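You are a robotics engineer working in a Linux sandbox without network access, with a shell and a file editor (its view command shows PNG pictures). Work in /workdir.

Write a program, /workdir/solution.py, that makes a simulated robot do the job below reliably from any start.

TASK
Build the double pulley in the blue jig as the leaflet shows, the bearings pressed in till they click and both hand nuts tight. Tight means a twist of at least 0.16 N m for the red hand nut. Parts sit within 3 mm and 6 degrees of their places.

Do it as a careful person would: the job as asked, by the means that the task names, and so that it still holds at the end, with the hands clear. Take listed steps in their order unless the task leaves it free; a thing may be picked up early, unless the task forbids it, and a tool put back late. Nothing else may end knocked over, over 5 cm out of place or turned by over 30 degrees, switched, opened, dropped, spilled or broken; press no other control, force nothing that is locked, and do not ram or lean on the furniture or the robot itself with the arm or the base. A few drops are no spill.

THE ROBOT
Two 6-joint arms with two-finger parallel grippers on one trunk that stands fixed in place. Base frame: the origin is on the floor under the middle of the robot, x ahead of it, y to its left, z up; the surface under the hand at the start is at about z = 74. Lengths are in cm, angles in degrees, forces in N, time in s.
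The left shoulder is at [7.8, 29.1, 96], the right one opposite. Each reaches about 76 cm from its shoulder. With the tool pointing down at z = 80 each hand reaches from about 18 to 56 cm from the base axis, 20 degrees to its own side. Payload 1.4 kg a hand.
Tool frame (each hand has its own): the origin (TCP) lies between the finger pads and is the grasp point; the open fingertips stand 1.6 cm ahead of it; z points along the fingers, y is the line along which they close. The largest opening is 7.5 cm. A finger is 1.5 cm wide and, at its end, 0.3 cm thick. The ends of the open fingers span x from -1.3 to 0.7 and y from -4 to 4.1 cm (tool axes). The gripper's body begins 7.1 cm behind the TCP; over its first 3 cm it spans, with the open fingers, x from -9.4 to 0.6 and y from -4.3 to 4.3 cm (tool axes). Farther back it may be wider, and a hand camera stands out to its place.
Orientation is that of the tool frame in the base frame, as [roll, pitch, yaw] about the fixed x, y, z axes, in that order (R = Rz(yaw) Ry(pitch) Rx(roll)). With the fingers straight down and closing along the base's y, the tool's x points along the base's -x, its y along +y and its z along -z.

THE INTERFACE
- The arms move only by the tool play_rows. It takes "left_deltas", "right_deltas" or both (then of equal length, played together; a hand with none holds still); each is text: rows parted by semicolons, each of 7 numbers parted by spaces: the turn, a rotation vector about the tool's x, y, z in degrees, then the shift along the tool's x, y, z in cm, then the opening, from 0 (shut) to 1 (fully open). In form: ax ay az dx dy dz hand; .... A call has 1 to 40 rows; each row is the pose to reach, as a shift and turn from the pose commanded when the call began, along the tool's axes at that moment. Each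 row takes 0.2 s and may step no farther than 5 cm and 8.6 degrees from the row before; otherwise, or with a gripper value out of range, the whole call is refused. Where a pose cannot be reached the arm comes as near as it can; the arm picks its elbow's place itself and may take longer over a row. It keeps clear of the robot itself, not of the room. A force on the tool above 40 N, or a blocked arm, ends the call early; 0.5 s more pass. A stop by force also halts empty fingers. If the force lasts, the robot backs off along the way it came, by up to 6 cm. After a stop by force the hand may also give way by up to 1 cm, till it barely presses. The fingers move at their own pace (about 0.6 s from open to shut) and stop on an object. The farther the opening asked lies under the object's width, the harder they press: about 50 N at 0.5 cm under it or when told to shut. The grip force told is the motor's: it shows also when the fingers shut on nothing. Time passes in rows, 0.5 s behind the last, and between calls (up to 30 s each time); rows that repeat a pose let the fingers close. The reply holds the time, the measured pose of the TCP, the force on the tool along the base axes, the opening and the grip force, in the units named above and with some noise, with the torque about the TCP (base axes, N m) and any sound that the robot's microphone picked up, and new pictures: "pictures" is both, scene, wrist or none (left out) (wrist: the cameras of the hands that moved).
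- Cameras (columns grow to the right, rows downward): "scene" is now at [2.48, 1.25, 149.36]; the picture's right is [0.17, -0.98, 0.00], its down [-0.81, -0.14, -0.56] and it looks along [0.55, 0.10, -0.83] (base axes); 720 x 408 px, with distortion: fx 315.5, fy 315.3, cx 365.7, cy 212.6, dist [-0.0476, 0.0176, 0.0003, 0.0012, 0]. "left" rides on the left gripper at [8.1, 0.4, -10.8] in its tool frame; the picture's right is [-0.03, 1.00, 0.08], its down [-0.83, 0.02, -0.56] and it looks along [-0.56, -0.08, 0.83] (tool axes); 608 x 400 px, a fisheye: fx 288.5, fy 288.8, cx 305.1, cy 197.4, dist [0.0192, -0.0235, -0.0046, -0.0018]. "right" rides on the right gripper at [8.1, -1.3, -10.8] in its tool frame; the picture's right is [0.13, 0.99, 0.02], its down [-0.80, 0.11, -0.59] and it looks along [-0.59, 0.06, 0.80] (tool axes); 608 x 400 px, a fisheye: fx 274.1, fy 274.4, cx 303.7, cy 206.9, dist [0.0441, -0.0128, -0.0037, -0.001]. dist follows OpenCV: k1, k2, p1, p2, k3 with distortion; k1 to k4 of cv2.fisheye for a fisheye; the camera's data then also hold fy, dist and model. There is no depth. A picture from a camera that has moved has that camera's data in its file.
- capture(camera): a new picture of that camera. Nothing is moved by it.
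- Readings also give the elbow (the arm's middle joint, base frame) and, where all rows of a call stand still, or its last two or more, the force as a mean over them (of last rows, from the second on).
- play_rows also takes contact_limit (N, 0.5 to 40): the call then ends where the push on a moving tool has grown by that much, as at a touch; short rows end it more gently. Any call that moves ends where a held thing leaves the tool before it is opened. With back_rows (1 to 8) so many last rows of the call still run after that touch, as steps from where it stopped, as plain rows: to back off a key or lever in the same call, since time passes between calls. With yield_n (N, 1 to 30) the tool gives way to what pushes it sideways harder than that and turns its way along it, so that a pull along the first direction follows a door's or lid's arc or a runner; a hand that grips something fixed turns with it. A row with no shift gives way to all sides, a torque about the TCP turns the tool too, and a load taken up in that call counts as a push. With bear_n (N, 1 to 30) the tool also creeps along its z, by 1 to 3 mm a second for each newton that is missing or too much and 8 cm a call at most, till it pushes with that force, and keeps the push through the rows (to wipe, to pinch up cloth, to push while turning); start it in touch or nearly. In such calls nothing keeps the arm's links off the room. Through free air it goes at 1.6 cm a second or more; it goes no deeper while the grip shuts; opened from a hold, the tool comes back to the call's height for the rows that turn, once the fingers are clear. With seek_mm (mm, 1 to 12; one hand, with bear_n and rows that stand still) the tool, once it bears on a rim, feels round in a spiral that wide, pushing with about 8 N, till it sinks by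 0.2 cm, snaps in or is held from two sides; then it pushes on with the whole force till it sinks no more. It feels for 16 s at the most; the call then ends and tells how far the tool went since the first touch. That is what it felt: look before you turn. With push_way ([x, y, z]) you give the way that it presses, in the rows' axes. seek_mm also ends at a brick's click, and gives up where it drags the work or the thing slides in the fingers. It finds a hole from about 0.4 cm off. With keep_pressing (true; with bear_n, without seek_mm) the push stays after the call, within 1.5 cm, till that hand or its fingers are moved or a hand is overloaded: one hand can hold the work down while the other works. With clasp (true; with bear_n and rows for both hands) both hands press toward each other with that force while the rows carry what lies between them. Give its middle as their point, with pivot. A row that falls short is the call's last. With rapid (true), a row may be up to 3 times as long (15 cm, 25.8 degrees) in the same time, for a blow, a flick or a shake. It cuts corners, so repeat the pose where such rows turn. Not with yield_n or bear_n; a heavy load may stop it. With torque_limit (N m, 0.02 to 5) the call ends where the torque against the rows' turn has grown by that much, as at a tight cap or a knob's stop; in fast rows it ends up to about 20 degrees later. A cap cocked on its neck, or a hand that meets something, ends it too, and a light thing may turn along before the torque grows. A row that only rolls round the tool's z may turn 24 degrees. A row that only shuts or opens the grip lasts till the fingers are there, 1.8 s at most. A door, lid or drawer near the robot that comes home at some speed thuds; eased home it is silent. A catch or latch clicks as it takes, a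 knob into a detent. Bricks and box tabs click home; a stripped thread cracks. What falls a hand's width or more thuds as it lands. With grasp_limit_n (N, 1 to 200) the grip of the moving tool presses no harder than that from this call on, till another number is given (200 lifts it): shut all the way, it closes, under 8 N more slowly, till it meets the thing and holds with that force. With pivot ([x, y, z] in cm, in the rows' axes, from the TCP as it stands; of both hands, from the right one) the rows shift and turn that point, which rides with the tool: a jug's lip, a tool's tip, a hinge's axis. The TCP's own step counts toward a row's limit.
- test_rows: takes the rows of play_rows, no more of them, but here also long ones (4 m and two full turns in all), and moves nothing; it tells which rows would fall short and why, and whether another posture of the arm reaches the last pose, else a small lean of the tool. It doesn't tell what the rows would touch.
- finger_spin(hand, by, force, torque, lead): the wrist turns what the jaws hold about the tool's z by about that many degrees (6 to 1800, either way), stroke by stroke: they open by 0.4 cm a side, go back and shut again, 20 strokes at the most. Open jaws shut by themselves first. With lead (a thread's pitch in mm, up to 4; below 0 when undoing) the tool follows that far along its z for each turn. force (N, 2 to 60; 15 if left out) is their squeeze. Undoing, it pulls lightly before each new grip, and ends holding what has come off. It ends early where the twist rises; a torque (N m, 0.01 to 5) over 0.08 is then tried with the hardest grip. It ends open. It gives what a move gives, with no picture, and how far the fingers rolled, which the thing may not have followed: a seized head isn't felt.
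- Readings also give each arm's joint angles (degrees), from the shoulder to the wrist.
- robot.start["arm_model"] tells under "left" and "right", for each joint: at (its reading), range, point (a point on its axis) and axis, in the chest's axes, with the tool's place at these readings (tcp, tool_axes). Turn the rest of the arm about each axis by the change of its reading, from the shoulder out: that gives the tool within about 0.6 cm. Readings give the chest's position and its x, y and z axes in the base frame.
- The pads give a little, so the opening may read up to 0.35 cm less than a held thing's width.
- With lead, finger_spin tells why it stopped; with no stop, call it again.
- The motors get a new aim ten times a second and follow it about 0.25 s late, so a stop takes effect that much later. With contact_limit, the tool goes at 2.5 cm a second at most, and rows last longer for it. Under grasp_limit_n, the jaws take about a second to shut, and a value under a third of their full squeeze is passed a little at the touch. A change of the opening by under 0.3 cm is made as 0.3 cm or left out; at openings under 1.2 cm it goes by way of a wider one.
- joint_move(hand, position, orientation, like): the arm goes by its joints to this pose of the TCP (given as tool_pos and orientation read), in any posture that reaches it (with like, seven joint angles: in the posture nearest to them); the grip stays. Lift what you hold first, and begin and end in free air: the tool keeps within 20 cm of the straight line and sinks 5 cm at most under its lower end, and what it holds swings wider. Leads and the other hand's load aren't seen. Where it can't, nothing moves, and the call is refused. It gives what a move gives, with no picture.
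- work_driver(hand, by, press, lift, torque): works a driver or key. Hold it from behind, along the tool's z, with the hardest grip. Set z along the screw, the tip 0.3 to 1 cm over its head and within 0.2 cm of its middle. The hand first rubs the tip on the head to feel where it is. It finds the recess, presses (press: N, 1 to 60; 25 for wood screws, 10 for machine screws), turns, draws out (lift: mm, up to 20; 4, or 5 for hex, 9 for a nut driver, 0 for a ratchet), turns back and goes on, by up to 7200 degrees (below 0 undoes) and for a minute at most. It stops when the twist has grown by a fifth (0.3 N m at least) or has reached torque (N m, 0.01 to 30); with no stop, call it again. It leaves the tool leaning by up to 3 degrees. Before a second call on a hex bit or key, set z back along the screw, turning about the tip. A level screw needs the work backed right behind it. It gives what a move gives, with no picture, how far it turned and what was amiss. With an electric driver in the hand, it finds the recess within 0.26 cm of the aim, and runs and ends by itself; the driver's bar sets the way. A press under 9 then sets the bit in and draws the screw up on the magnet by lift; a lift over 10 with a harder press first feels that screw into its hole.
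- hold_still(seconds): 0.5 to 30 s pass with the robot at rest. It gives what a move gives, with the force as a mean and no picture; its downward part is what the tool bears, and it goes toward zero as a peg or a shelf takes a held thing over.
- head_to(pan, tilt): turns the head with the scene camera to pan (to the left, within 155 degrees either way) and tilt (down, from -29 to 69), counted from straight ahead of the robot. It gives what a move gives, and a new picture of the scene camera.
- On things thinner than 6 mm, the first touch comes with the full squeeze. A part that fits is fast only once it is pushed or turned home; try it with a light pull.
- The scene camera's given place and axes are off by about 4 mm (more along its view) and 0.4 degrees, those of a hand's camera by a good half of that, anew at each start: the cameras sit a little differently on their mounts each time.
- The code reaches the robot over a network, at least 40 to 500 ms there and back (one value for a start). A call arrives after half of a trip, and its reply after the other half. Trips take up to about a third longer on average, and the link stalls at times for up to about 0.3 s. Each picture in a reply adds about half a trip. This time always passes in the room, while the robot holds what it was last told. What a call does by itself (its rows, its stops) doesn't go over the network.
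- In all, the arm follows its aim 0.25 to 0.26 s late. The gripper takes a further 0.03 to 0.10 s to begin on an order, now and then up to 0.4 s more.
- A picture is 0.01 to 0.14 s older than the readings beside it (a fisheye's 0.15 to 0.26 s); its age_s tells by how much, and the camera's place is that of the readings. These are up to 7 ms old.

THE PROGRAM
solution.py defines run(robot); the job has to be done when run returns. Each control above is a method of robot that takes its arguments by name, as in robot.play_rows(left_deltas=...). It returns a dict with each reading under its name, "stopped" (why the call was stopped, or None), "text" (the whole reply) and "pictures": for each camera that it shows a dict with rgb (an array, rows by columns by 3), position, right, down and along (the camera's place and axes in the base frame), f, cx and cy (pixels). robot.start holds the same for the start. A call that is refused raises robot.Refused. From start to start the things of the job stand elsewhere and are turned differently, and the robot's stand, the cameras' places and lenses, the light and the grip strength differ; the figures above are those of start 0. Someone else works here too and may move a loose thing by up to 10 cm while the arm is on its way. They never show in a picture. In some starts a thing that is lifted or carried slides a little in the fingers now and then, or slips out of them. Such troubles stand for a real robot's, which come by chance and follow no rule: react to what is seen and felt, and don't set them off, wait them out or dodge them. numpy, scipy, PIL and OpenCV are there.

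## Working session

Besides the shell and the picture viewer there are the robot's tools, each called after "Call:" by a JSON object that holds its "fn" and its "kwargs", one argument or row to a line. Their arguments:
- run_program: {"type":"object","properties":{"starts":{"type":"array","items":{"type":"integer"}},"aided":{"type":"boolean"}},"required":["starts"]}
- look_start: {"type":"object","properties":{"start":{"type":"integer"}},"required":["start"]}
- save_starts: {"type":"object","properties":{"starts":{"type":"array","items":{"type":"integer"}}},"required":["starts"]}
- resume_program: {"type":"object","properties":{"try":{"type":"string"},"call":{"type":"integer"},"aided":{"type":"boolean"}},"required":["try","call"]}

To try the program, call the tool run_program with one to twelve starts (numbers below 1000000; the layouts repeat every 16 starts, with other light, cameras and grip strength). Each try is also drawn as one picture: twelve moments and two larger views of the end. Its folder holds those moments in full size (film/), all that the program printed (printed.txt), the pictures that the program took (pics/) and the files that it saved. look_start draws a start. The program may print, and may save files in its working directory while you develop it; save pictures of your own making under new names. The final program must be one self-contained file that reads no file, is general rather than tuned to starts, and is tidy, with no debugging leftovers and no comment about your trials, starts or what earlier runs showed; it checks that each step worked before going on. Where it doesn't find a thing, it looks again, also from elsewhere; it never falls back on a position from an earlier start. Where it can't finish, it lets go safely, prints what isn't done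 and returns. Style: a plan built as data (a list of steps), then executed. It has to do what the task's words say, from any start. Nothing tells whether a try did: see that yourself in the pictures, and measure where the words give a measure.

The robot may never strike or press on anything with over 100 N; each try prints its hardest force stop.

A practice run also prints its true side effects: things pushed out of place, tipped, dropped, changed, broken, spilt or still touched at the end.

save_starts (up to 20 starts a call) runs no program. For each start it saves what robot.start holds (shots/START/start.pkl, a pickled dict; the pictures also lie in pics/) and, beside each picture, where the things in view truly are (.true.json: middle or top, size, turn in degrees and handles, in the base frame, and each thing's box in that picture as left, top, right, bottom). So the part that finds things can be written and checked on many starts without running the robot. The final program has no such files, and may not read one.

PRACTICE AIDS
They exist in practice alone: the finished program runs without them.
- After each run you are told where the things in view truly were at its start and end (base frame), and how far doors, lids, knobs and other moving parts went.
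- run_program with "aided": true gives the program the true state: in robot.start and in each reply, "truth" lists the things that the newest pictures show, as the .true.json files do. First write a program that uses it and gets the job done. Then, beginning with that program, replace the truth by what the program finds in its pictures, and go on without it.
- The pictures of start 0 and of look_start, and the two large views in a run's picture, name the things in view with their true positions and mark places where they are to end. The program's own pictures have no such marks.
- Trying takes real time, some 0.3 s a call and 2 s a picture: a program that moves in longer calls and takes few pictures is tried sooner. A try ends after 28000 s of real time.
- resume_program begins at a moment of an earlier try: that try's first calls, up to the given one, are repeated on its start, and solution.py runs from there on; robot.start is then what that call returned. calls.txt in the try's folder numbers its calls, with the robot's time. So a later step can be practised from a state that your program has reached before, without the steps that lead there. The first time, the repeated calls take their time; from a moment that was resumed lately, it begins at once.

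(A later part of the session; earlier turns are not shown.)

```bash
cd /workdir && cat src/h_eyes.py src/i_search.py src/j_workplace.py
```

```text
# --------------------------------------------------------------------------------------
# Looking: every picture refines the belief by the known things in it.
# --------------------------------------------------------------------------------------

CLEAREST_FIRST = [NUT, WHEEL, GUARD, JIG, BUSH, PLATE, BEARING, SPACER, COVER]


class View:
    """A new picture, tied to the belief about the camera that took it."""

    def __init__(self, body, camera):
        self.belief, self.camera, self.arm = body.belief, camera, body.arms.get(camera)
        self.picture = Picture(body.call("capture", camera=camera)["pictures"][camera])
        self.mount = inverse(self.arm.reading) @ self.picture.reported if self.arm else self.picture.reported
        self.seen = {}
        if self.arm and not self.arm.mount_is_known and not self.arm.held:
            self.track_fingers()

    def eye(self):
        mounted = Estimate(self.mount) @ self.belief.adjusted(np.eye(4), self.belief.mounts[self.camera])
        return self.belief.frame(self.camera) @ mounted if self.arm else mounted

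    def expected(self, thing):
        return self.belief.unscaled(self.eye().inverse() @ self.belief.frame(thing))

    def solids(self, things):
        eye, scale = inverse(self.eye().place), self.belief.scale
        places = [eye @ self.belief.place(thing) for thing in things]
        return [(thing.kind.prisms, pose(place[:3, 3] / scale, place[:3, :3])) for thing, place in zip(things, places)]

    def gripper(self):
        if not self.arm:
            return []
        return gripper_solids(inverse(self.eye().place) @ self.arm.place, self.arm.opening, self.belief.scale)

    def sight(self, thing):
        expected = self.expected(thing)
        others = self.solids([other for other in self.belief.known() if other is not thing]) + self.gripper()
        return sight(self.picture, thing.kind.prisms, expected.place, self.belief.doubt(expected), others)

    def shows(self, thing):
        sighting = self.seen.get(thing)
        return bool(sighting) and sighting.quality > (0.35 if thing.kind.faint else 0.4) and sighting.surprise < 6.5

    def misses(self, thing):
        """Whether a thing should be in plain view but does not show."""
        return bool(self.seen.get(thing)) and self.seen[thing].count > 40 and not self.shows(thing)

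    def track(self, thing):
        """Look for a thing where it should be, and learn from it if it is there."""
        sighting = self.seen[thing] = self.sight(thing)
        if self.shows(thing):
            self.belief.learn(sighting.rows @ self.expected(thing).slope, sighting.values)

    def track_all(self, but=None):
        for thing in sorted(self.belief.known(), key=lambda thing: CLEAREST_FIRST.index(thing.kind)):
            if thing is not but:
                self.track(thing)

    def follow(self, thing, stir, about=None):
        """Track all things, last one that has likely stirred a little and may have been jolted far more."""
        self.track_all(but=thing)
        self.belief.unsettle(thing, stir, about)
        calm = self.sight(thing)
        with self.belief.supposing():
            self.belief.unsettle(thing, 10 * stir, about)
            jolted = self.sight(thing)
        if calm and jolted and jolted.quality > 0.48:
            if jolted.quality * jolted.count > (1.12 if calm.surprise < 5 else 0.98) * calm.quality * calm.count:
                self.belief.unsettle(thing, 10 * stir, about)
        self.track(thing)

    def align(self):
        """Track all things while the camera's pose is still vague: begin with the one that makes the rest fit best."""
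        merits = {}
        for anchor in self.belief.known():
            if anchor.kind.reach > 2:
                with self.belief.supposing():
                    self.track(anchor)
                    if self.shows(anchor):
                        self.track_all(but=anchor)
                        merits[anchor] = sum(self.seen[thing].quality - 0.4 for thing in self.seen if self.shows(thing))
        if not merits:
            raise Setback(f"the {self.camera} camera shows none of the known things")
        anchor = max(merits, key=merits.get)
        self.track(anchor)
        self.track_all(but=anchor)

    def track_fingers(self):
        """Learn how the camera sits on the gripper from where the fingertips show."""
        (fronts, place), _ = gripper_solids(np.eye(4), self.arm.opening, 1.0)
        tips = [Prism(BLACK, front.starts[front.starts[:, 1] > -2], 0.6, 0.65, shows="top") for front in fronts[1:]]
        expected = self.eye().inverse() @ self.belief.frame(self.camera) @ Estimate(place)
        sighting = sight(self.picture, tips, expected.place, self.belief.doubt(expected), [])
        if sighting and sighting.quality > 0.43 and sighting.surprise < 6.5:
            self.belief.learn(sighting.rows @ expected.slope, sighting.values)
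            self.arm.mount_is_known = True


# --------------------------------------------------------------------------------------
# Searching a picture for things whose place is not known.
# --------------------------------------------------------------------------------------

CELL = 0.25
GROUND = np.stack(np.meshgrid(np.arange(10, 96, CELL), np.arange(-85, 75, CELL), 0, indexing="ij"), axis=-1)[:, :, 0]
BEFORE_ROBOT = (np.abs(GROUND[..., :2] - [52, -5]) < [18, 45]).all(axis=-1)


def blurred(image, width):
    return cv2.GaussianBlur(np.asarray(image, np.float32), (0, 0), width / CELL)


def depth_in(mask):
    """How far each cell lies inside a region of the ground."""
    return CELL * cv2.distanceTransform(mask.astype(np.uint8), cv2.DIST_L2, 5)


def cells(points):
    index = np.round((points[..., :2] - GROUND[0, 0, :2]) / CELL).astype(int)
    return tuple(np.moveaxis(np.clip(index, 0, np.array(GROUND.shape[:2]) - 1), -1, 0))


def ramp(values, zero, one):
    return np.clip((values - zero) / (one - zero), 0, 1)


def stencils(kind, yaw):
    """Weights for the mean over a kind's footprint, and for that over a ring around it."""
    outline = kind.outline @ turn(Z, yaw)[:2, :2].T / CELL
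    half = int(np.abs(outline).max() + 3 / CELL)
    inside = cv2.fillPoly(np.zeros((2 * half + 1,) * 2, np.uint8), [np.int32(16 * (outline[:, ::-1] + half))], 1, shift=4)
    ring = np.abs(depth_in(inside == 0) - 0.9 - 0.35 * kind.waist) < 0.4
    return np.float32(inside / inside.sum()), np.float32(ring / ring.sum())


class Chart:
    """A picture laid out flat on the table top, with its colours measured against the bare table's."""

    def __init__(self, view, area):
        self.view, self.belief, self.area, self.eye = view, view.belief, area, view.eye().place
        points = apply(inverse(self.eye), GROUND + self.belief.table * Z)
        pixels, self.rays = view.picture.project(points), unit(points)
        self.shown = view.picture.contains(pixels) & (points[..., 2] > 0) & (self.rays @ self.eye[2, :3] < -0.35)
        self.hide(view.solids([thing for thing in self.belief.things if not thing.missing]) + view.gripper())
        colours = np.log(view.picture.colours(pixels) + 15)
        red, green, blue = np.moveaxis(colours - self.table_colours(colours), -1, 0)
        light, red, yellow = (red + green + blue) / 3, red - green, green - blue
        tint = np.hypot(red, yellow)
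        self.bare = (blurred(tint, 0.3) < 0.05) & (np.abs(light + 0.17) < 0.25) & self.shown
        steel = ramp(red - yellow + 0.2 * np.maximum(light, 0), 0.04, 0.09) * ramp(tint, 0.35, 0.25) * ramp(light, -0.9, -0.7)
        self.cues = {
            JIG: ramp(-red - yellow, 0.15, 0.4),
            WHEEL: ramp(light, -0.2, -0.45) * ramp(tint, 0.35, 0.25),
            NUT: ramp(red - 0.3 * yellow, 0.25, 0.6),
            GUARD: ramp(red, 0.15, 0.35) * ramp(yellow, 0.0, 0.15),
            PLATE: steel,
            COVER: steel,
            BUSH: ramp(yellow, 0.06, 0.2) * ramp(red - yellow, 0.15, 0.0),
            BEARING: ramp(red, 0.03, 0.15) * ramp(blurred(red - yellow, 0.6), -0.02, 0.03),
            SPACER: ramp(np.maximum(light + red - yellow, np.abs(light - blurred(light, 1))), 0.04, 0.15) * ramp(tint, 0.3, 0.15),
        }

    def table_colours(self, colours):
        """The colour that bare table has, or would have, in each cell: that of the large even patches near by."""
        changes = np.linalg.norm(np.gradient(blurred(colours, 0.3), axis=(0, 1)), axis=(0, 3))
        even = self.shown & (changes < 3.5 * np.percentile(np.r_[changes[self.shown & self.area], 0], 30))
        count, patches = cv2.connectedComponents(cv2.erode(np.uint8(even), None), connectivity=4)
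        within = np.bincount(patches[self.area & (patches > 0)], minlength=count)
        plain = (within == within.max()) | (within > np.maximum(100 / CELL ** 2, 0.6 * np.bincount(patches.ravel())))
        sums = np.dstack([colours, np.ones(patches.shape)]) * plain[patches, None]
        sums = blurred(sums, 3.0) + 0.01 * sums.mean(axis=(0, 1))
        return sums[..., :3] / sums[..., 3:]

    def covered(self, solids):
        return (cast(solids, self.rays.reshape(-1, 3))[1] >= 0).reshape(self.shown.shape)

    def hide(self, solids):
        self.shown &= depth_in(~self.covered(solids)) > 0.3

    def table_top(self, fringe):
        """The bare table and what lies on it, without the floor or anything large, nor the fringe of these."""
        strange = ~self.bare & self.shown
        large = depth_in(depth_in(strange) < 7) < 7.5
        for _ in range(int(fringe / CELL)):
            large |= strange & (depth_in(~large) < 1.5 * CELL)
        _, regions = cv2.connectedComponents(np.uint8(~large & (depth_in(~self.bare) < 12)))
        return regions == 1 + np.bincount(regions[self.area & self.bare], minlength=2)[1:].argmax()

    def against(self, kind):
        """What speaks against a kind when it shows around it: its own colour, or for small parts anything at all."""
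        return np.float32(self.shown * np.maximum(self.cues[kind], 1.3 * ~self.bare * (kind.reach < 1.5)))

    def spots(self, kind):
        """The few poses on the table at which the colours suit a kind best."""
        yaws, cue = np.arange(0, kind.period or 1, 10), np.float32(self.cues[kind] * self.shown)
        scores = np.array([cv2.filter2D(cue, -1, footprint) - 0.7 * cv2.filter2D(self.against(kind), -1, ring)
                           for footprint, ring in (stencils(kind, yaw) for yaw in yaws)])
        best = blurred(scores.max(axis=0), 0.1 + 0.15 * kind.waist ** 2) * self.area
        eye = self.eye[:3, 3] - self.belief.table * Z
        for _ in range(4):
            cell = np.unravel_index(best.argmax(), best.shape)
            if best[cell] < 0.2:
                return
            for height in {0, kind.raised}:
                position = GROUND[cell] + (eye - GROUND[cell]) * (height + kind.waist) / eye[2] - kind.waist * Z
                for yaw in [yaws[scores[(..., *cell)].argmax()]] if kind.reach > 5 else yaws[::2]:
                    yield pose(position, turn(Z, yaw))
            best[np.linalg.norm(GROUND - GROUND[cell], axis=-1) < 1 + min(kind.reach, 3)] = 0

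    def merit(self, thing, spot):
        """How well a thing, fitted near a spot, explains the edges and the colours there."""
        with self.belief.supposing():
            self.belief.lay(thing, spot)
            self.view.track(thing)
            away = depth_in(~self.covered(self.view.solids([thing])))
        inside, ring, sighting = away == 0, np.abs(away - 0.8) < 0.4, self.view.seen[thing]
        colours = ((self.cues[thing.kind] * self.shown * self.area)[inside].sum() / (1 + (0.3 + 0.7 * self.shown)[inside].sum())
                   - self.against(thing.kind)[ring].sum() / (1 + self.shown[ring].sum()))
        edges = (sighting.quality * sighting.count + 0.4 * 30) / (sighting.count + 30) if sighting else 0.3
        return min(colours, 0.65) + edges

    def find(self, thing):
        """Put a missing thing where it shows best, if it shows well enough anywhere."""
        spots = list(self.spots(thing.kind))
        merits = [self.merit(thing, spot) for spot in spots]
        self.view.seen[thing] = None
        if spots and max(merits) > (0.85 if thing.kind.faint and thing.kind.reach < 2 else 1.05):
            self.belief.lay(thing, spots[np.argmax(merits)])
            self.view.track(thing)
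            self.hide(self.view.solids([thing]))
            thing.missing = False

    def find_missing(self):
        for kind in self.cues:
            for thing in self.belief.things:
                if thing.kind is kind and thing.missing:
                    self.find(thing)


# --------------------------------------------------------------------------------------
# The workplace: what lies where, and the looking around that keeps this up to date.
# --------------------------------------------------------------------------------------

PARTS = [PLATE, GUARD, COVER] + 2 * [BUSH, WHEEL, BEARING, SPACER, NUT]


class Workplace:
    def __init__(self, body):
        self.body, self.belief = body, body.belief
        self.jig, self.parts = self.belief.add(JIG), [self.belief.add(kind) for kind in PARTS]
        self.area = BEFORE_ROBOT  # the cells where parts may lie
        self.to_leaflet = None  # for each cell, how far it lies before the leaflet's foot
        self.rest = None  # the pose of the rest on which the drilled plate waits
        self.failed = []  # the tool poses with which the present step has been tried in vain

    def loose(self, kind=None):
        return [thing for thing in self.parts if thing.carrier is None and kind in (None, thing.kind)]

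    def at_hand(self, kind):
        return [thing for thing in self.loose(kind) if not thing.missing]

    def overview(self, pan):
        for arm in self.body.arms.values():
            arm.park()
        self.body.call("head_to", pan=pan, tilt=58)
        return View(self.body, "scene")

    def outlook(self, side, bearing, radius):
        """A view from a hand's camera, from high up."""
        position = (SHOULDERS[side] + turn(Z, bearing) @ X * radius) * [1, 1, 0] + (self.belief.table + 22) * Z
        self.body.use(side).travel(pose(position, tool_axes(bearing, 15)), FULL_OPENING)
        return View(self.body, side)

    def survey(self):
        """Find the jig, the table's edges and the parts, and learn how each arm misreads itself."""
        for pan in (0, -25, 25):
            if self.jig.missing:
                self.chart_table(Chart(self.overview(pan), BEFORE_ROBOT))
        if self.jig.missing:
            raise Setback("the jig is nowhere to be seen")
        for side, shoulder in SHOULDERS.items():
            bearing = heading(self.belief.place(self.jig)[:3, 3] - shoulder)
            self.outlook(side, bearing, 30).align()
            view = self.outlook(side, bearing + shoulder[1], 34)
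            view.track_all()
            self.review(view, afresh=(BEARING, SPACER))

    def chart_table(self, chart):
        chart.find(self.jig)
        if self.jig.missing:
            return
        jig = self.belief.relative(self.jig, None).place
        along, behind, _ = np.moveaxis(apply(inverse(jig), GROUND) * np.sign(jig[0, 1]), -1, 0)
        chart.area = chart.table_top(fringe=0) & (np.hypot(along, behind) < 55) & (np.abs(GROUND[..., 1]) < 72)
        chart.find_missing()
        top = chart.table_top(fringe=5)
        leaflet = ~top & (behind > 8) & (np.abs(along) < 32)
        self.area, self.to_leaflet = top & (np.hypot(along, behind) < 62), depth_in(~leaflet) - depth_in(leaflet)

    def review(self, view, afresh=()):
        """Search a picture for the loose things that are not where they were, and for all of some kinds."""
        for thing in self.loose():
            if view.shows(thing) or view.misses(thing):
                thing.missing = thing.kind in afresh or not view.shows(thing)
        if any(thing.missing for thing in self.parts):
            Chart(view, self.area).find_missing()
        for cover in self.loose(COVER):
            if not cover.missing and self.belief.relative(cover, None).place[2, 3] > 0.7:
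                self.rest = self.belief.relative(cover, None).place

    def lookouts(self, near):
        """Views in which to search: first of the place where a thing was last, then of everywhere."""
        if near is not None:
            side = min(SHOULDERS, key=lambda side: np.linalg.norm(near - SHOULDERS[side]))
            offset = near - SHOULDERS[side]
            for back in (20, 12):
                yield self.outlook(side, heading(offset), max(np.hypot(*offset[:2]) - back, 22))
        yield self.overview(heading(self.belief.place(self.jig)[:3, 3]))
        for side, radius, bearing in itertools.product(SHOULDERS, (24, 40), (-50, -20, 10, 40)):
            yield self.outlook(side, bearing * np.sign(SHOULDERS[side][1]), radius)

    def hunt(self, thing):
        near = None if thing.local is None else self.belief.place(thing)[:3, 3]
        thing.local, count = None, len(self.at_hand(thing.kind))
        for view in self.lookouts(near):
            view.track_all()
            self.review(view, afresh=(BEARING, SPACER))
            if len(self.at_hand(thing.kind)) > count:
                return
        raise Setback(f"no {thing.kind.name} is to be seen")

    def supply(self, kind):
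        """The loose things of a kind whose place is known; if there is none, one is searched for."""
        if not self.at_hand(kind):
            self.hunt(self.loose(kind)[0])
        return self.at_hand(kind)
```

```bash
cd /workdir && cat src/k_planner.py src/g_robot.py
```

```text
# --------------------------------------------------------------------------------------
# Choosing an arm and a hold. Every choice has a cost, and the cheapest is taken.
# --------------------------------------------------------------------------------------

UNFIT = 60.0  # from this cost on, a choice is not to be tried
PITCHES = np.arange(0, 51, 5)


@dataclass(eq=False)
class Grip:
    """A way to take a part: with the fingertips so far above its foot, at a spot of this width."""
    low: float
    width: float
    gap: float
    yaws: tuple = (0,)
    rolls: tuple = (0,)
    along: float = 0.0
    steepest: float = 50.0  # at a greater pitch the camera sees the part's seat too flat
    skews: tuple = (0,)  # turns by which the fingers may come askew; shutting them turns the part straight

    def hold(self, scale, yaw, pitch, roll=0.0):
        """The tool's pose in the part's frame."""
        axes = turn(Z, yaw) @ turn(X, roll) @ tool_axes(0, pitch)
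        height = self.low * scale - ((FINGERTIPS - PINCH) @ axes[2]).min() - self.width / 2 * abs(axes[2, 1])
        return pose([self.along * scale, 0, height] - axes @ PINCH, axes)


GRIPS = {
    PLATE: [Grip(2.6, 0.9, 4.0, yaws=tuple(range(0, 360, 15)), along=STUD, steepest=30)],
    GUARD: [Grip(2.7, 1.35, 3.5, yaws=(90,)), Grip(2.7, 4.15, 6.0)],
    BUSH: [Grip(1.15, 1.62, 3.5)],
    WHEEL: [Grip(0.4, 6.9, FULL_OPENING)],
    BEARING: [Grip(0.3, 2.45, 4.0)],
    SPACER: [Grip(0.3, 1.78, 3.5)],
    COVER: [Grip(-0.05, 4.32, 5.7, rolls=(-4, 0, 4)),
            Grip(-0.05, 4.32, 7.0, rolls=(-4, 0, 4), skews=(-28, -20, -10, 10, 20, 28))],
    NUT: [Grip(1.13, 3.9, 6.0)],
}


def hand_spheres(gap):
    """Spheres that fill the fingers, the gripper, the wrist and the camera, as rows of centre and radius."""
    rows = [[8.4, 0, -11.4, 2.3], [-4.4, 0, -16.6, 4.5], [-4.4, 0, -24, 5]]
    rows += [[x, 3.0 * side, -9.8, 3.0] for x in (-6.5, -2.3) for side in BOTH]
    for z, count in ((1.45, 2), (0.8, 3), (0, 3), (-1, 4), (-2, 4), (-3.2, 4), (-5, 5)):
        radius = np.interp(z, FINGER_FRONT[4:, 1], FINGER_FRONT[4:, 0]) / 2
        front = np.interp(z, FINGER_PAD[3:, 1], FINGER_PAD[3:, 0])
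        rows += [[x, side * (gap / 2 + radius), z, radius]
                 for x in np.linspace(front + radius, FINGER_PAD[0, 0] - radius, count) for side in BOTH]
    return np.array(rows)


@dataclass
class Block:
    """An obstacle: a box around a pose, with its upright edges rounded."""
    place: np.ndarray
    half: np.ndarray
    corner: float = 0.0

    def distance(self, points):
        beyond = np.abs(apply(inverse(self.place), points)) - self.half + [self.corner, self.corner, 0]
        aside = np.linalg.norm(np.maximum(beyond[..., :2], 0), axis=-1) + np.minimum(beyond[..., :2].max(axis=-1), 0)
        both = np.stack([aside - self.corner, beyond[..., 2]])
        return np.linalg.norm(np.maximum(both, 0), axis=0) + np.minimum(both.max(axis=0), 0)


ROBOT_SHELF = Block(pose([0, 0, 85]), np.array([18, 42, 15]))


@dataclass
class Carry:
    """How to bring a thing to a pose with one hand."""
    cost: float
    thing: Thing
    side: str
    grip: Grip
    hold: np.ndarray
    goal: np.ndarray


class Planner:
    """Rates tool poses in the workplace as it is now, or with the finished pulley in the jig."""

    def __init__(self, workplace, finished=False):
        self.workplace, self.belief, self.rated = workplace, workplace.belief, {}
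        self.blocks, scale = [ROBOT_SHELF], self.belief.scale
        for thing in self.belief.known():
            for prism in thing.kind.prisms if thing.carrier not in SHOULDERS else []:
                half = np.r_[np.ptp(prism.loops[0], axis=0), prism.high - prism.low] / 2 * scale
                corner = half[:2].min() * (len(prism.loops[0]) > 16)
                self.blocks.append(Block(self.belief.place(thing) @ pose(prism.centre * scale), half, corner))
        if workplace.rest is not None:
            self.blocks.append(Block(self.belief.place(None) @ workplace.rest @ pose(-0.9 * Z), np.array([5.5, 4, 0.4]), 3))
        if finished:
            self.blocks.append(Block(self.belief.place(workplace.jig) @ pose(4.7 * Z), np.array([8.1, 3.5, 4.7]), 3.5))

    def awkwardness(self, side, tools):
        """The cost of the arm's posture at tool poses: near its joints' ends, or stretched."""
        angles = self.belief.angles_for(side, tools)
        margin = joint_margin(angles)
        return (np.maximum(14 - margin, 0) ** 2 / 25 + np.maximum(58 - angles[:, 2], 0) ** 2 / 120
                + np.maximum(38 - angles[:, 2], 0) ** 2 / 4 + (angles[:, 5] / 90) ** 2 + UNFIT * (margin < 1.5))

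    def crowding(self, tools, gap):
        """The cost of what the hand comes near at tool poses."""
        spheres = hand_spheres(gap)
        centres, radii = spheres[:, :3] @ tools[:, :3, :3].transpose(0, 2, 1) + tools[:, None, :3, 3], spheres[:, 3]
        heights = centres[..., 2] - self.belief.table
        distances = [0.87 * self.workplace.to_leaflet[cells(centres)] + 0.45 * heights, heights + 9 * (radii < 2)]
        distances += [block.distance(centres) for block in self.blocks if block.distance(tools[0, :3, 3]) < 22]
        wanted = np.clip(radii, 0.7, 1.5)
        lacks = np.array([np.maximum(1 - (distance - radii) / wanted, 0).max(axis=1) for distance in distances])
        return (2 * lacks ** 2 + 40 * np.maximum(lacks - 1, 0)).sum(axis=0)

    def staleness(self, tools):
        """The cost of being like a tool pose that was tried in vain."""
        gaps = (tools[:, None] - np.reshape(self.workplace.failed, (-1, 4, 4))) / [0.4, 0.4, 0.4, 4]
        return 4 * np.exp(-np.square(gaps).sum(axis=(2, 3))).sum(axis=1)

    def costs(self, side, tools, gap, lift):
        """The cost of working at tool poses and of rising from them by so much."""
        flat = tools.reshape(-1, 4, 4)
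        costs = np.maximum(self.awkwardness(side, flat), self.awkwardness(side, pose(lift * Z) @ flat))
        costs += ((pitch_of(flat) - 15) / 20) ** 2 + (np.degrees(flat[:, 2, 1]) / 4) ** 2 + self.staleness(flat)
        if (costs < UNFIT).any():
            costs[costs < UNFIT] += self.crowding(flat[costs < UNFIT], gap)
        return costs.reshape(tools.shape[:-2])

    def rate(self, side, kind, grip, place, skews=(0,)):
        """All holds of a grip, and their costs with the part at a pose. Holds in a column are alike for the part."""
        key = side, grip, place.tobytes(), skews
        if key not in self.rated:
            turns = np.array(list(itertools.product(range(0, 360, kind.period or 15), skews)))
            holds = [grip.hold(self.belief.scale, *angles) for angles in itertools.product(grip.yaws, PITCHES, grip.rolls)]
            holds = np.array([pose(axes=turn(Z, angle)) @ holds for angle in turns.sum(axis=1)])
            if np.linalg.norm((place - self.belief.place(self.workplace.jig))[:2, 3]) < 6:
                costs = 2 * self.costs(side, place @ holds, grip.gap, lift=7) + np.maximum(pitch_of(holds) - grip.steepest, 0)
            else:
                costs = self.costs(side, place @ holds, grip.gap, lift=2.5)
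            self.rated[key] = holds, costs + 0.35 * np.abs(turns[:, 1:])
        return self.rated[key]

    def carry(self, thing, start, goal):
        """The best way to bring a thing from one pose to another with one hand."""
        options = []
        for side, grip in itertools.product(SHOULDERS, GRIPS[thing.kind]):
            holds, taking = self.rate(side, thing.kind, grip, start, grip.skews)
            totals = taking + self.rate(side, thing.kind, grip, goal)[1].min(axis=0)
            options.append(Carry(totals.min(), thing, side, grip, holds[np.unravel_index(totals.argmin(), totals.shape)], goal))
        return min(options, key=lambda option: option.cost)

    def leave(self, arm, places, lift):
        """The cost and the best of some poses, or of those that look the same, for the thing in a hand."""
        yaws = np.arange(0, 360, arm.held.kind.period or 10)
        places = np.array([[place @ pose(axes=turn(Z, yaw)) for yaw in yaws] for place in places])
        costs = np.array([self.costs(arm.side, alike @ inverse(arm.load), arm.grip.gap, lift) for alike in places])
        return costs.min(), places[np.unravel_index(costs.argmin(), costs.shape)]

    def free_places(self, kind):
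        """Poses on the bare table, spread over the arms' reach, with room for a part and the fingers."""
        points = GROUND[::6, ::6] + (self.belief.table + 0.5) * Z
        room = np.min([depth_in(self.workplace.area)[::6, ::6], *(block.distance(points) for block in self.blocks)], axis=0)
        merit = np.minimum(room - kind.reach, 4) - np.linalg.norm((points[..., :2] - [38, 0]) / [15, 30], axis=-1)
        merit[room < kind.reach + 1] = -np.inf
        for _ in range(10):
            point = points[np.unravel_index(merit.argmax(), merit.shape)]
            for yaw in np.arange(0, kind.period or 1, 30) if np.isfinite(merit.max()) else []:
                yield pose(point - 0.5 * Z, turn(Z, yaw))
            merit[np.linalg.norm(points - point, axis=-1) < 7] = -np.inf

    def relay(self, thing, goal, later):
        """The best first leg of a way that leads by a place on the table; `later` rates taking it up again."""
        options = [Carry(np.inf, thing, None, None, None, None)]
        for place in later.free_places(thing.kind):
            options.append(self.carry(thing, self.belief.place(thing), place))
            options[-1].cost += max(self.carry(thing, place, goal).cost, later.carry(thing, place, place).cost / 2)
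            options[-1].cost += 4 + 5 * thing.kind.raised
        return min(options, key=lambda option: option.cost)

    def sweep(self, place, grip, span):
        """The cost, arm, pitch and first yaw with which a hand best goes clockwise round a part by a span."""
        options, yaws = [], np.arange(-180, 180, 12)
        for side, pitch in itertools.product(SHOULDERS, (5, 10, 15, 20, 25, 30)):
            holds = np.array([grip.hold(self.belief.scale, yaw, pitch) for yaw in yaws])
            costs = self.costs(side, pose(place[:3, 3]) @ holds, grip.gap, lift=1)
            worst = np.max([np.roll(costs, shift) for shift in range(span // 12 + 1)], axis=0)
            options.append((worst.min(), side, pitch, yaws[worst.argmin()]))
        return min(options)


# --------------------------------------------------------------------------------------
# Moving the arms. Goals are true poses; the belief turns them into what the motors read.
# --------------------------------------------------------------------------------------

FULL_OPENING = 7.5
TRAVEL_HEIGHT = 11.5
PINCH = np.array([-0.1, 0.0, 1.0])  # the middle of the pads' ends
FINGERTIPS = np.array([[0.65, 0.0, 1.62], [-0.5, 0.0, 1.62]])
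FRICTION_LAG = np.array([0.26, 0.5, 0.4, 0.33, 0.2, 0.29])
STIFFNESS = np.radians([8000, 8000, 8000, 1000, 1000, 1000])  # N cm for a degree
BACKLASH = np.array([0.17, 0, 0, 0, 0.1, 0.1])


class Setback(Exception):
    """A step went wrong and has to be tried afresh."""


def eased(count):
    """Shares of a way, from just after 0 up to 1, that start and end gently."""
    return (1 - np.cos(np.linspace(0, np.pi, count + 1)[1:])) / 2


class Body:
    """The robot, its latest readings and the belief that they feed."""

    def __init__(self, robot):
        self.robot, self.belief, self.readings, self.clicks = robot, Belief(), dict(robot.start), 0
        self.arms = {side: Arm(self, side) for side in SHOULDERS}

    def call(self, control, **arguments):
        try:
            reply = getattr(self.robot, control)(**arguments)
        except self.robot.Refused as refusal:
            raise Setback(f"the robot refused {control}: {refusal}") from refusal
        self.readings.update(reply)
        self.clicks += len(re.findall(r"heard:.*(?:snap|click)", reply["text"]))
        for side, arm in self.arms.items():
            self.belief.read(side, arm.angles)
        return reply

    def aim_at_readings(self):
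        """A stop or a move by the joints leaves both arms aiming at where they are."""
        for arm in self.arms.values():
            arm.command = arm.reading

    def use(self, side):
        """One arm, with the other out of its way."""
        for arm in self.arms.values():
            if arm.side != side:
                arm.park()
        return self.arms[side]


class Arm:
    def __init__(self, body, side):
        self.body, self.belief, self.side = body, body.belief, side
        self.command, self.command_is_known, self.gap = self.reading, True, FULL_OPENING
        self.held, self.grip, self.held_width = None, None, 0.0
        self.mount_is_known = False

    def sensed(self, name):
        return np.asarray(self.body.readings[f"{self.side}_{name}"], float)

    @property
    def reading(self):
        return pose(self.sensed("tool_pos"), Rotation.from_euler("xyz", self.sensed("orientation"), True).as_matrix())

    @property
    def angles(self):
        return joint_angles(self.side, self.reading)

    @property
    def opening(self):
        return float(self.sensed("opening"))

    @property
    def twist(self):
        """The torque, in N m, that withstands a clockwise turn about the upright."""
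        return self.sensed("moment")[2]

    @property
    def place(self):
        return self.belief.place(self.side)

    @property
    def load(self):
        """The pose of the held thing in the tool's frame."""
        return self.belief.relative(self.held, self.side).place

    def play(self, commands, **options):
        """Send poses as the motors read them, one a row. Returns why it stopped, or None."""
        rows = [self.command]
        for command in commands:
            start, step = rows[-1], difference(command, rows[-1])
            count = int(max(np.linalg.norm(step[:3]) / 4.8, np.degrees(np.linalg.norm(step[3:])) / 8.3)) + 1
            rows += [nudged(start, step * (index + 1) / count) for index in range(count)]
        for first in range(1, len(rows), 40):
            steps = inverse(self.command) @ np.array(rows[first:first + 40])
            table = [[*np.degrees(rotation_vector(step[:3, :3])), *step[:3, 3], self.gap / FULL_OPENING] for step in steps]
            text = "; ".join(" ".join(f"{value:.4f}" for value in row) for row in table)
            reply = self.body.call("play_rows", **{f"{self.side}_deltas": text}, **options)
            stopped = reply["stopped"] or ("out of reach" if "out of reach" in reply["text"] else None)
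            if stopped:
                self.command_is_known = False
                self.body.aim_at_readings()
                return stopped
            self.command = rows[first:first + 40][-1]
        return None

    def strain(self, angles, force, point):
        """How far the soft joints must be told to go on for a point on the tool to exert a force."""
        return force @ joint_slopes(link_frames(self.side, angles), point)[:3] / STIFFNESS

    def play_angles(self, path, **options):
        if self.held:
            weight, middle = self.held.kind.weight * self.belief.scale ** 3, apply(self.load, Z)
            path = [angles + self.strain(angles, weight * Z, middle) for angles in path]
        return self.play([link_frames(self.side, angles)[-1] for angles in np.clip(path, *JOINT_RANGES.T)], **options)

    def move(self, path):
        stopped = self.play_angles(path)
        if stopped:
            raise Setback(f"the {self.side} arm was stopped: {stopped}")

    def shut(self):
        self.gap = 0.0
        self.play([self.command] * 2)

    def open(self, gap):
        """Stop pressing on anything, and open the fingers."""
        self.held, self.gap = None, min(gap, FULL_OPENING)
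        self.play_angles([self.angles] * 2)

    def swing(self, goal):
        """Move briskly by the joints to a true pose, without dipping on the way."""
        start, end = self.angles, self.belief.angles_for(self.side, goal)
        tools = [link_frames(self.side, angles)[-1] for angles in np.linspace(start, end, 7)]
        steps = np.array([difference(*pair) for pair in itertools.pairwise(tools)]).reshape(-1, 2, 3)
        shares = np.r_[eased(int(6 * (np.linalg.norm(steps, axis=2) / [2.2, np.radians(5.0)]).max()) + 2), 1]
        path = np.array([link_frames(self.side, start + (end - start) * share)[-1] for share in shares])
        path[:, 2, 3] = np.maximum(path[:, 2, 3], min(tools[0][2, 3], tools[-1][2, 3]))
        self.move(joint_angles(self.side, path))

    def glide(self, goal, stride=0.5):
        """Move on a straight line to a true pose, leading each joint by its friction."""
        start, step = self.place, difference(goal, self.place)
        count = int(max(np.linalg.norm(step[:3]) / stride, np.degrees(np.linalg.norm(step[3:])) / 4)) + 3
        shares = np.r_[0, eased(count)]
        path = self.belief.angles_for(self.side, np.array([nudged(start, step * share) for share in shares]))
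        leads = FRICTION_LAG * np.tanh(np.diff(path, axis=0) / np.diff(shares)[:, None] / 0.08)
        self.move([*(path[1:] + leads), path[-1] + leads[-1], path[-1]])

    def rub(self, centre, push, radius, twist, turns=4):
        """Bear down lightly on the held thing and circle with it round a true pose, outward and back."""
        point, shares = self.load[:3, 3], np.linspace(0, 1, 8 * turns + 1)
        sizes, phases = np.interp(shares, [0, 0.7, 1], [0, 1, 0]), 2 * np.pi * turns * shares
        steps = np.zeros((len(shares), 6))
        steps[:, [0, 1, 5]] = np.c_[radius * np.cos(phases), radius * np.sin(phases), np.radians(twist) * np.sin(0.62 * phases)]
        tools = [nudged(centre @ pose(point), size * step) @ pose(-point) for size, step in zip(sizes, steps)]
        path = self.belief.angles_for(self.side, np.array(tools))
        leads = (FRICTION_LAG + BACKLASH) * np.tanh(np.diff(path, axis=0) / 0.05)
        pressed = self.strain(path[0], -push * Z, point)
        self.move([*(path[1:] + leads + pressed), path[-1] + pressed])

    def push(self, point, most):
        """Press down with a point of the tool, harder and harder, then ease off. Returns whether it clicked."""
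        angles, clicks, force, stopped = self.angles, self.body.clicks, 0, None
        while force < most and self.body.clicks == clicks and not stopped:
            stopped = self.play_angles([angles + self.strain(angles, -(force + more) * Z, point) for more in (1.3, 2.7, 4)])
            force += 4
        self.play_angles([angles + self.strain(angles, -less * Z, point) for less in np.linspace(0 if stopped else force, 0, 8)[1:]])
        return self.body.clicks > clicks

    def orbit(self, start, axis, yaws, push=0.0, **options):
        """Go through a true pose's turns about the upright through a point. Returns why it stopped, or None."""
        turns = np.array([pose(axis, turn(Z, yaw)) @ pose(-axis) for yaw in yaws])
        path = self.belief.angles_for(self.side, turns @ start)
        return self.play_angles([angles + self.strain(angles, -push * Z, PINCH) for angles in path], **options)

    def within_reach(self, tool):
        """A pose, drawn in toward the shoulder as far as it takes to reach it."""
        inward = unit((SHOULDERS[self.side] - tool[:3, 3]) * [1, 1, 0])
        tools = np.array([shifted(tool, inward * distance) for distance in np.arange(0, 20, 0.25)])
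        angles = self.belief.angles_for(self.side, tools)
        return tools[np.argmax((joint_margin(angles) > 1.5) & (angles[:, 2] > 34))]

    def above(self, tool):
        """The pose over a given one at which the fingers and their load pass over everything."""
        points = np.vstack([FINGERTIPS, apply(self.load, self.held.kind.corners)]) if self.held else FINGERTIPS
        lowest = apply(tool, points)[:, 2].min() - self.belief.table
        return self.within_reach(shifted(tool, max(TRAVEL_HEIGHT - lowest, 0) * Z))

    def rise(self):
        if self.above(self.place)[2, 3] > self.place[2, 3] + 0.7:
            self.glide(self.above(self.place), stride=1.0)
        if not self.command_is_known:
            # After a stop the motors' aim is known only roughly; a move to a stated pose fixes it again.
            self.command_is_known = True
            self.body.aim_at_readings()
            self.body.call("joint_move", hand=self.side, position=self.sensed("tool_pos").tolist(),
                           orientation=self.sensed("orientation").tolist())

    def travel(self, tool, gap=None):
        """Go up, and across to above a true pose."""
        self.rise()
        self.gap = self.gap if gap is None else gap
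        self.swing(self.above(tool))

    def park(self):
        outward = np.sign(SHOULDERS[self.side][1])
        parked = pose([22, 55 * outward, 98], tool_axes(55 * outward, 0))
        if np.linalg.norm(difference(parked, self.place)[:3]) > 4:
            self.travel(parked, FULL_OPENING)
```

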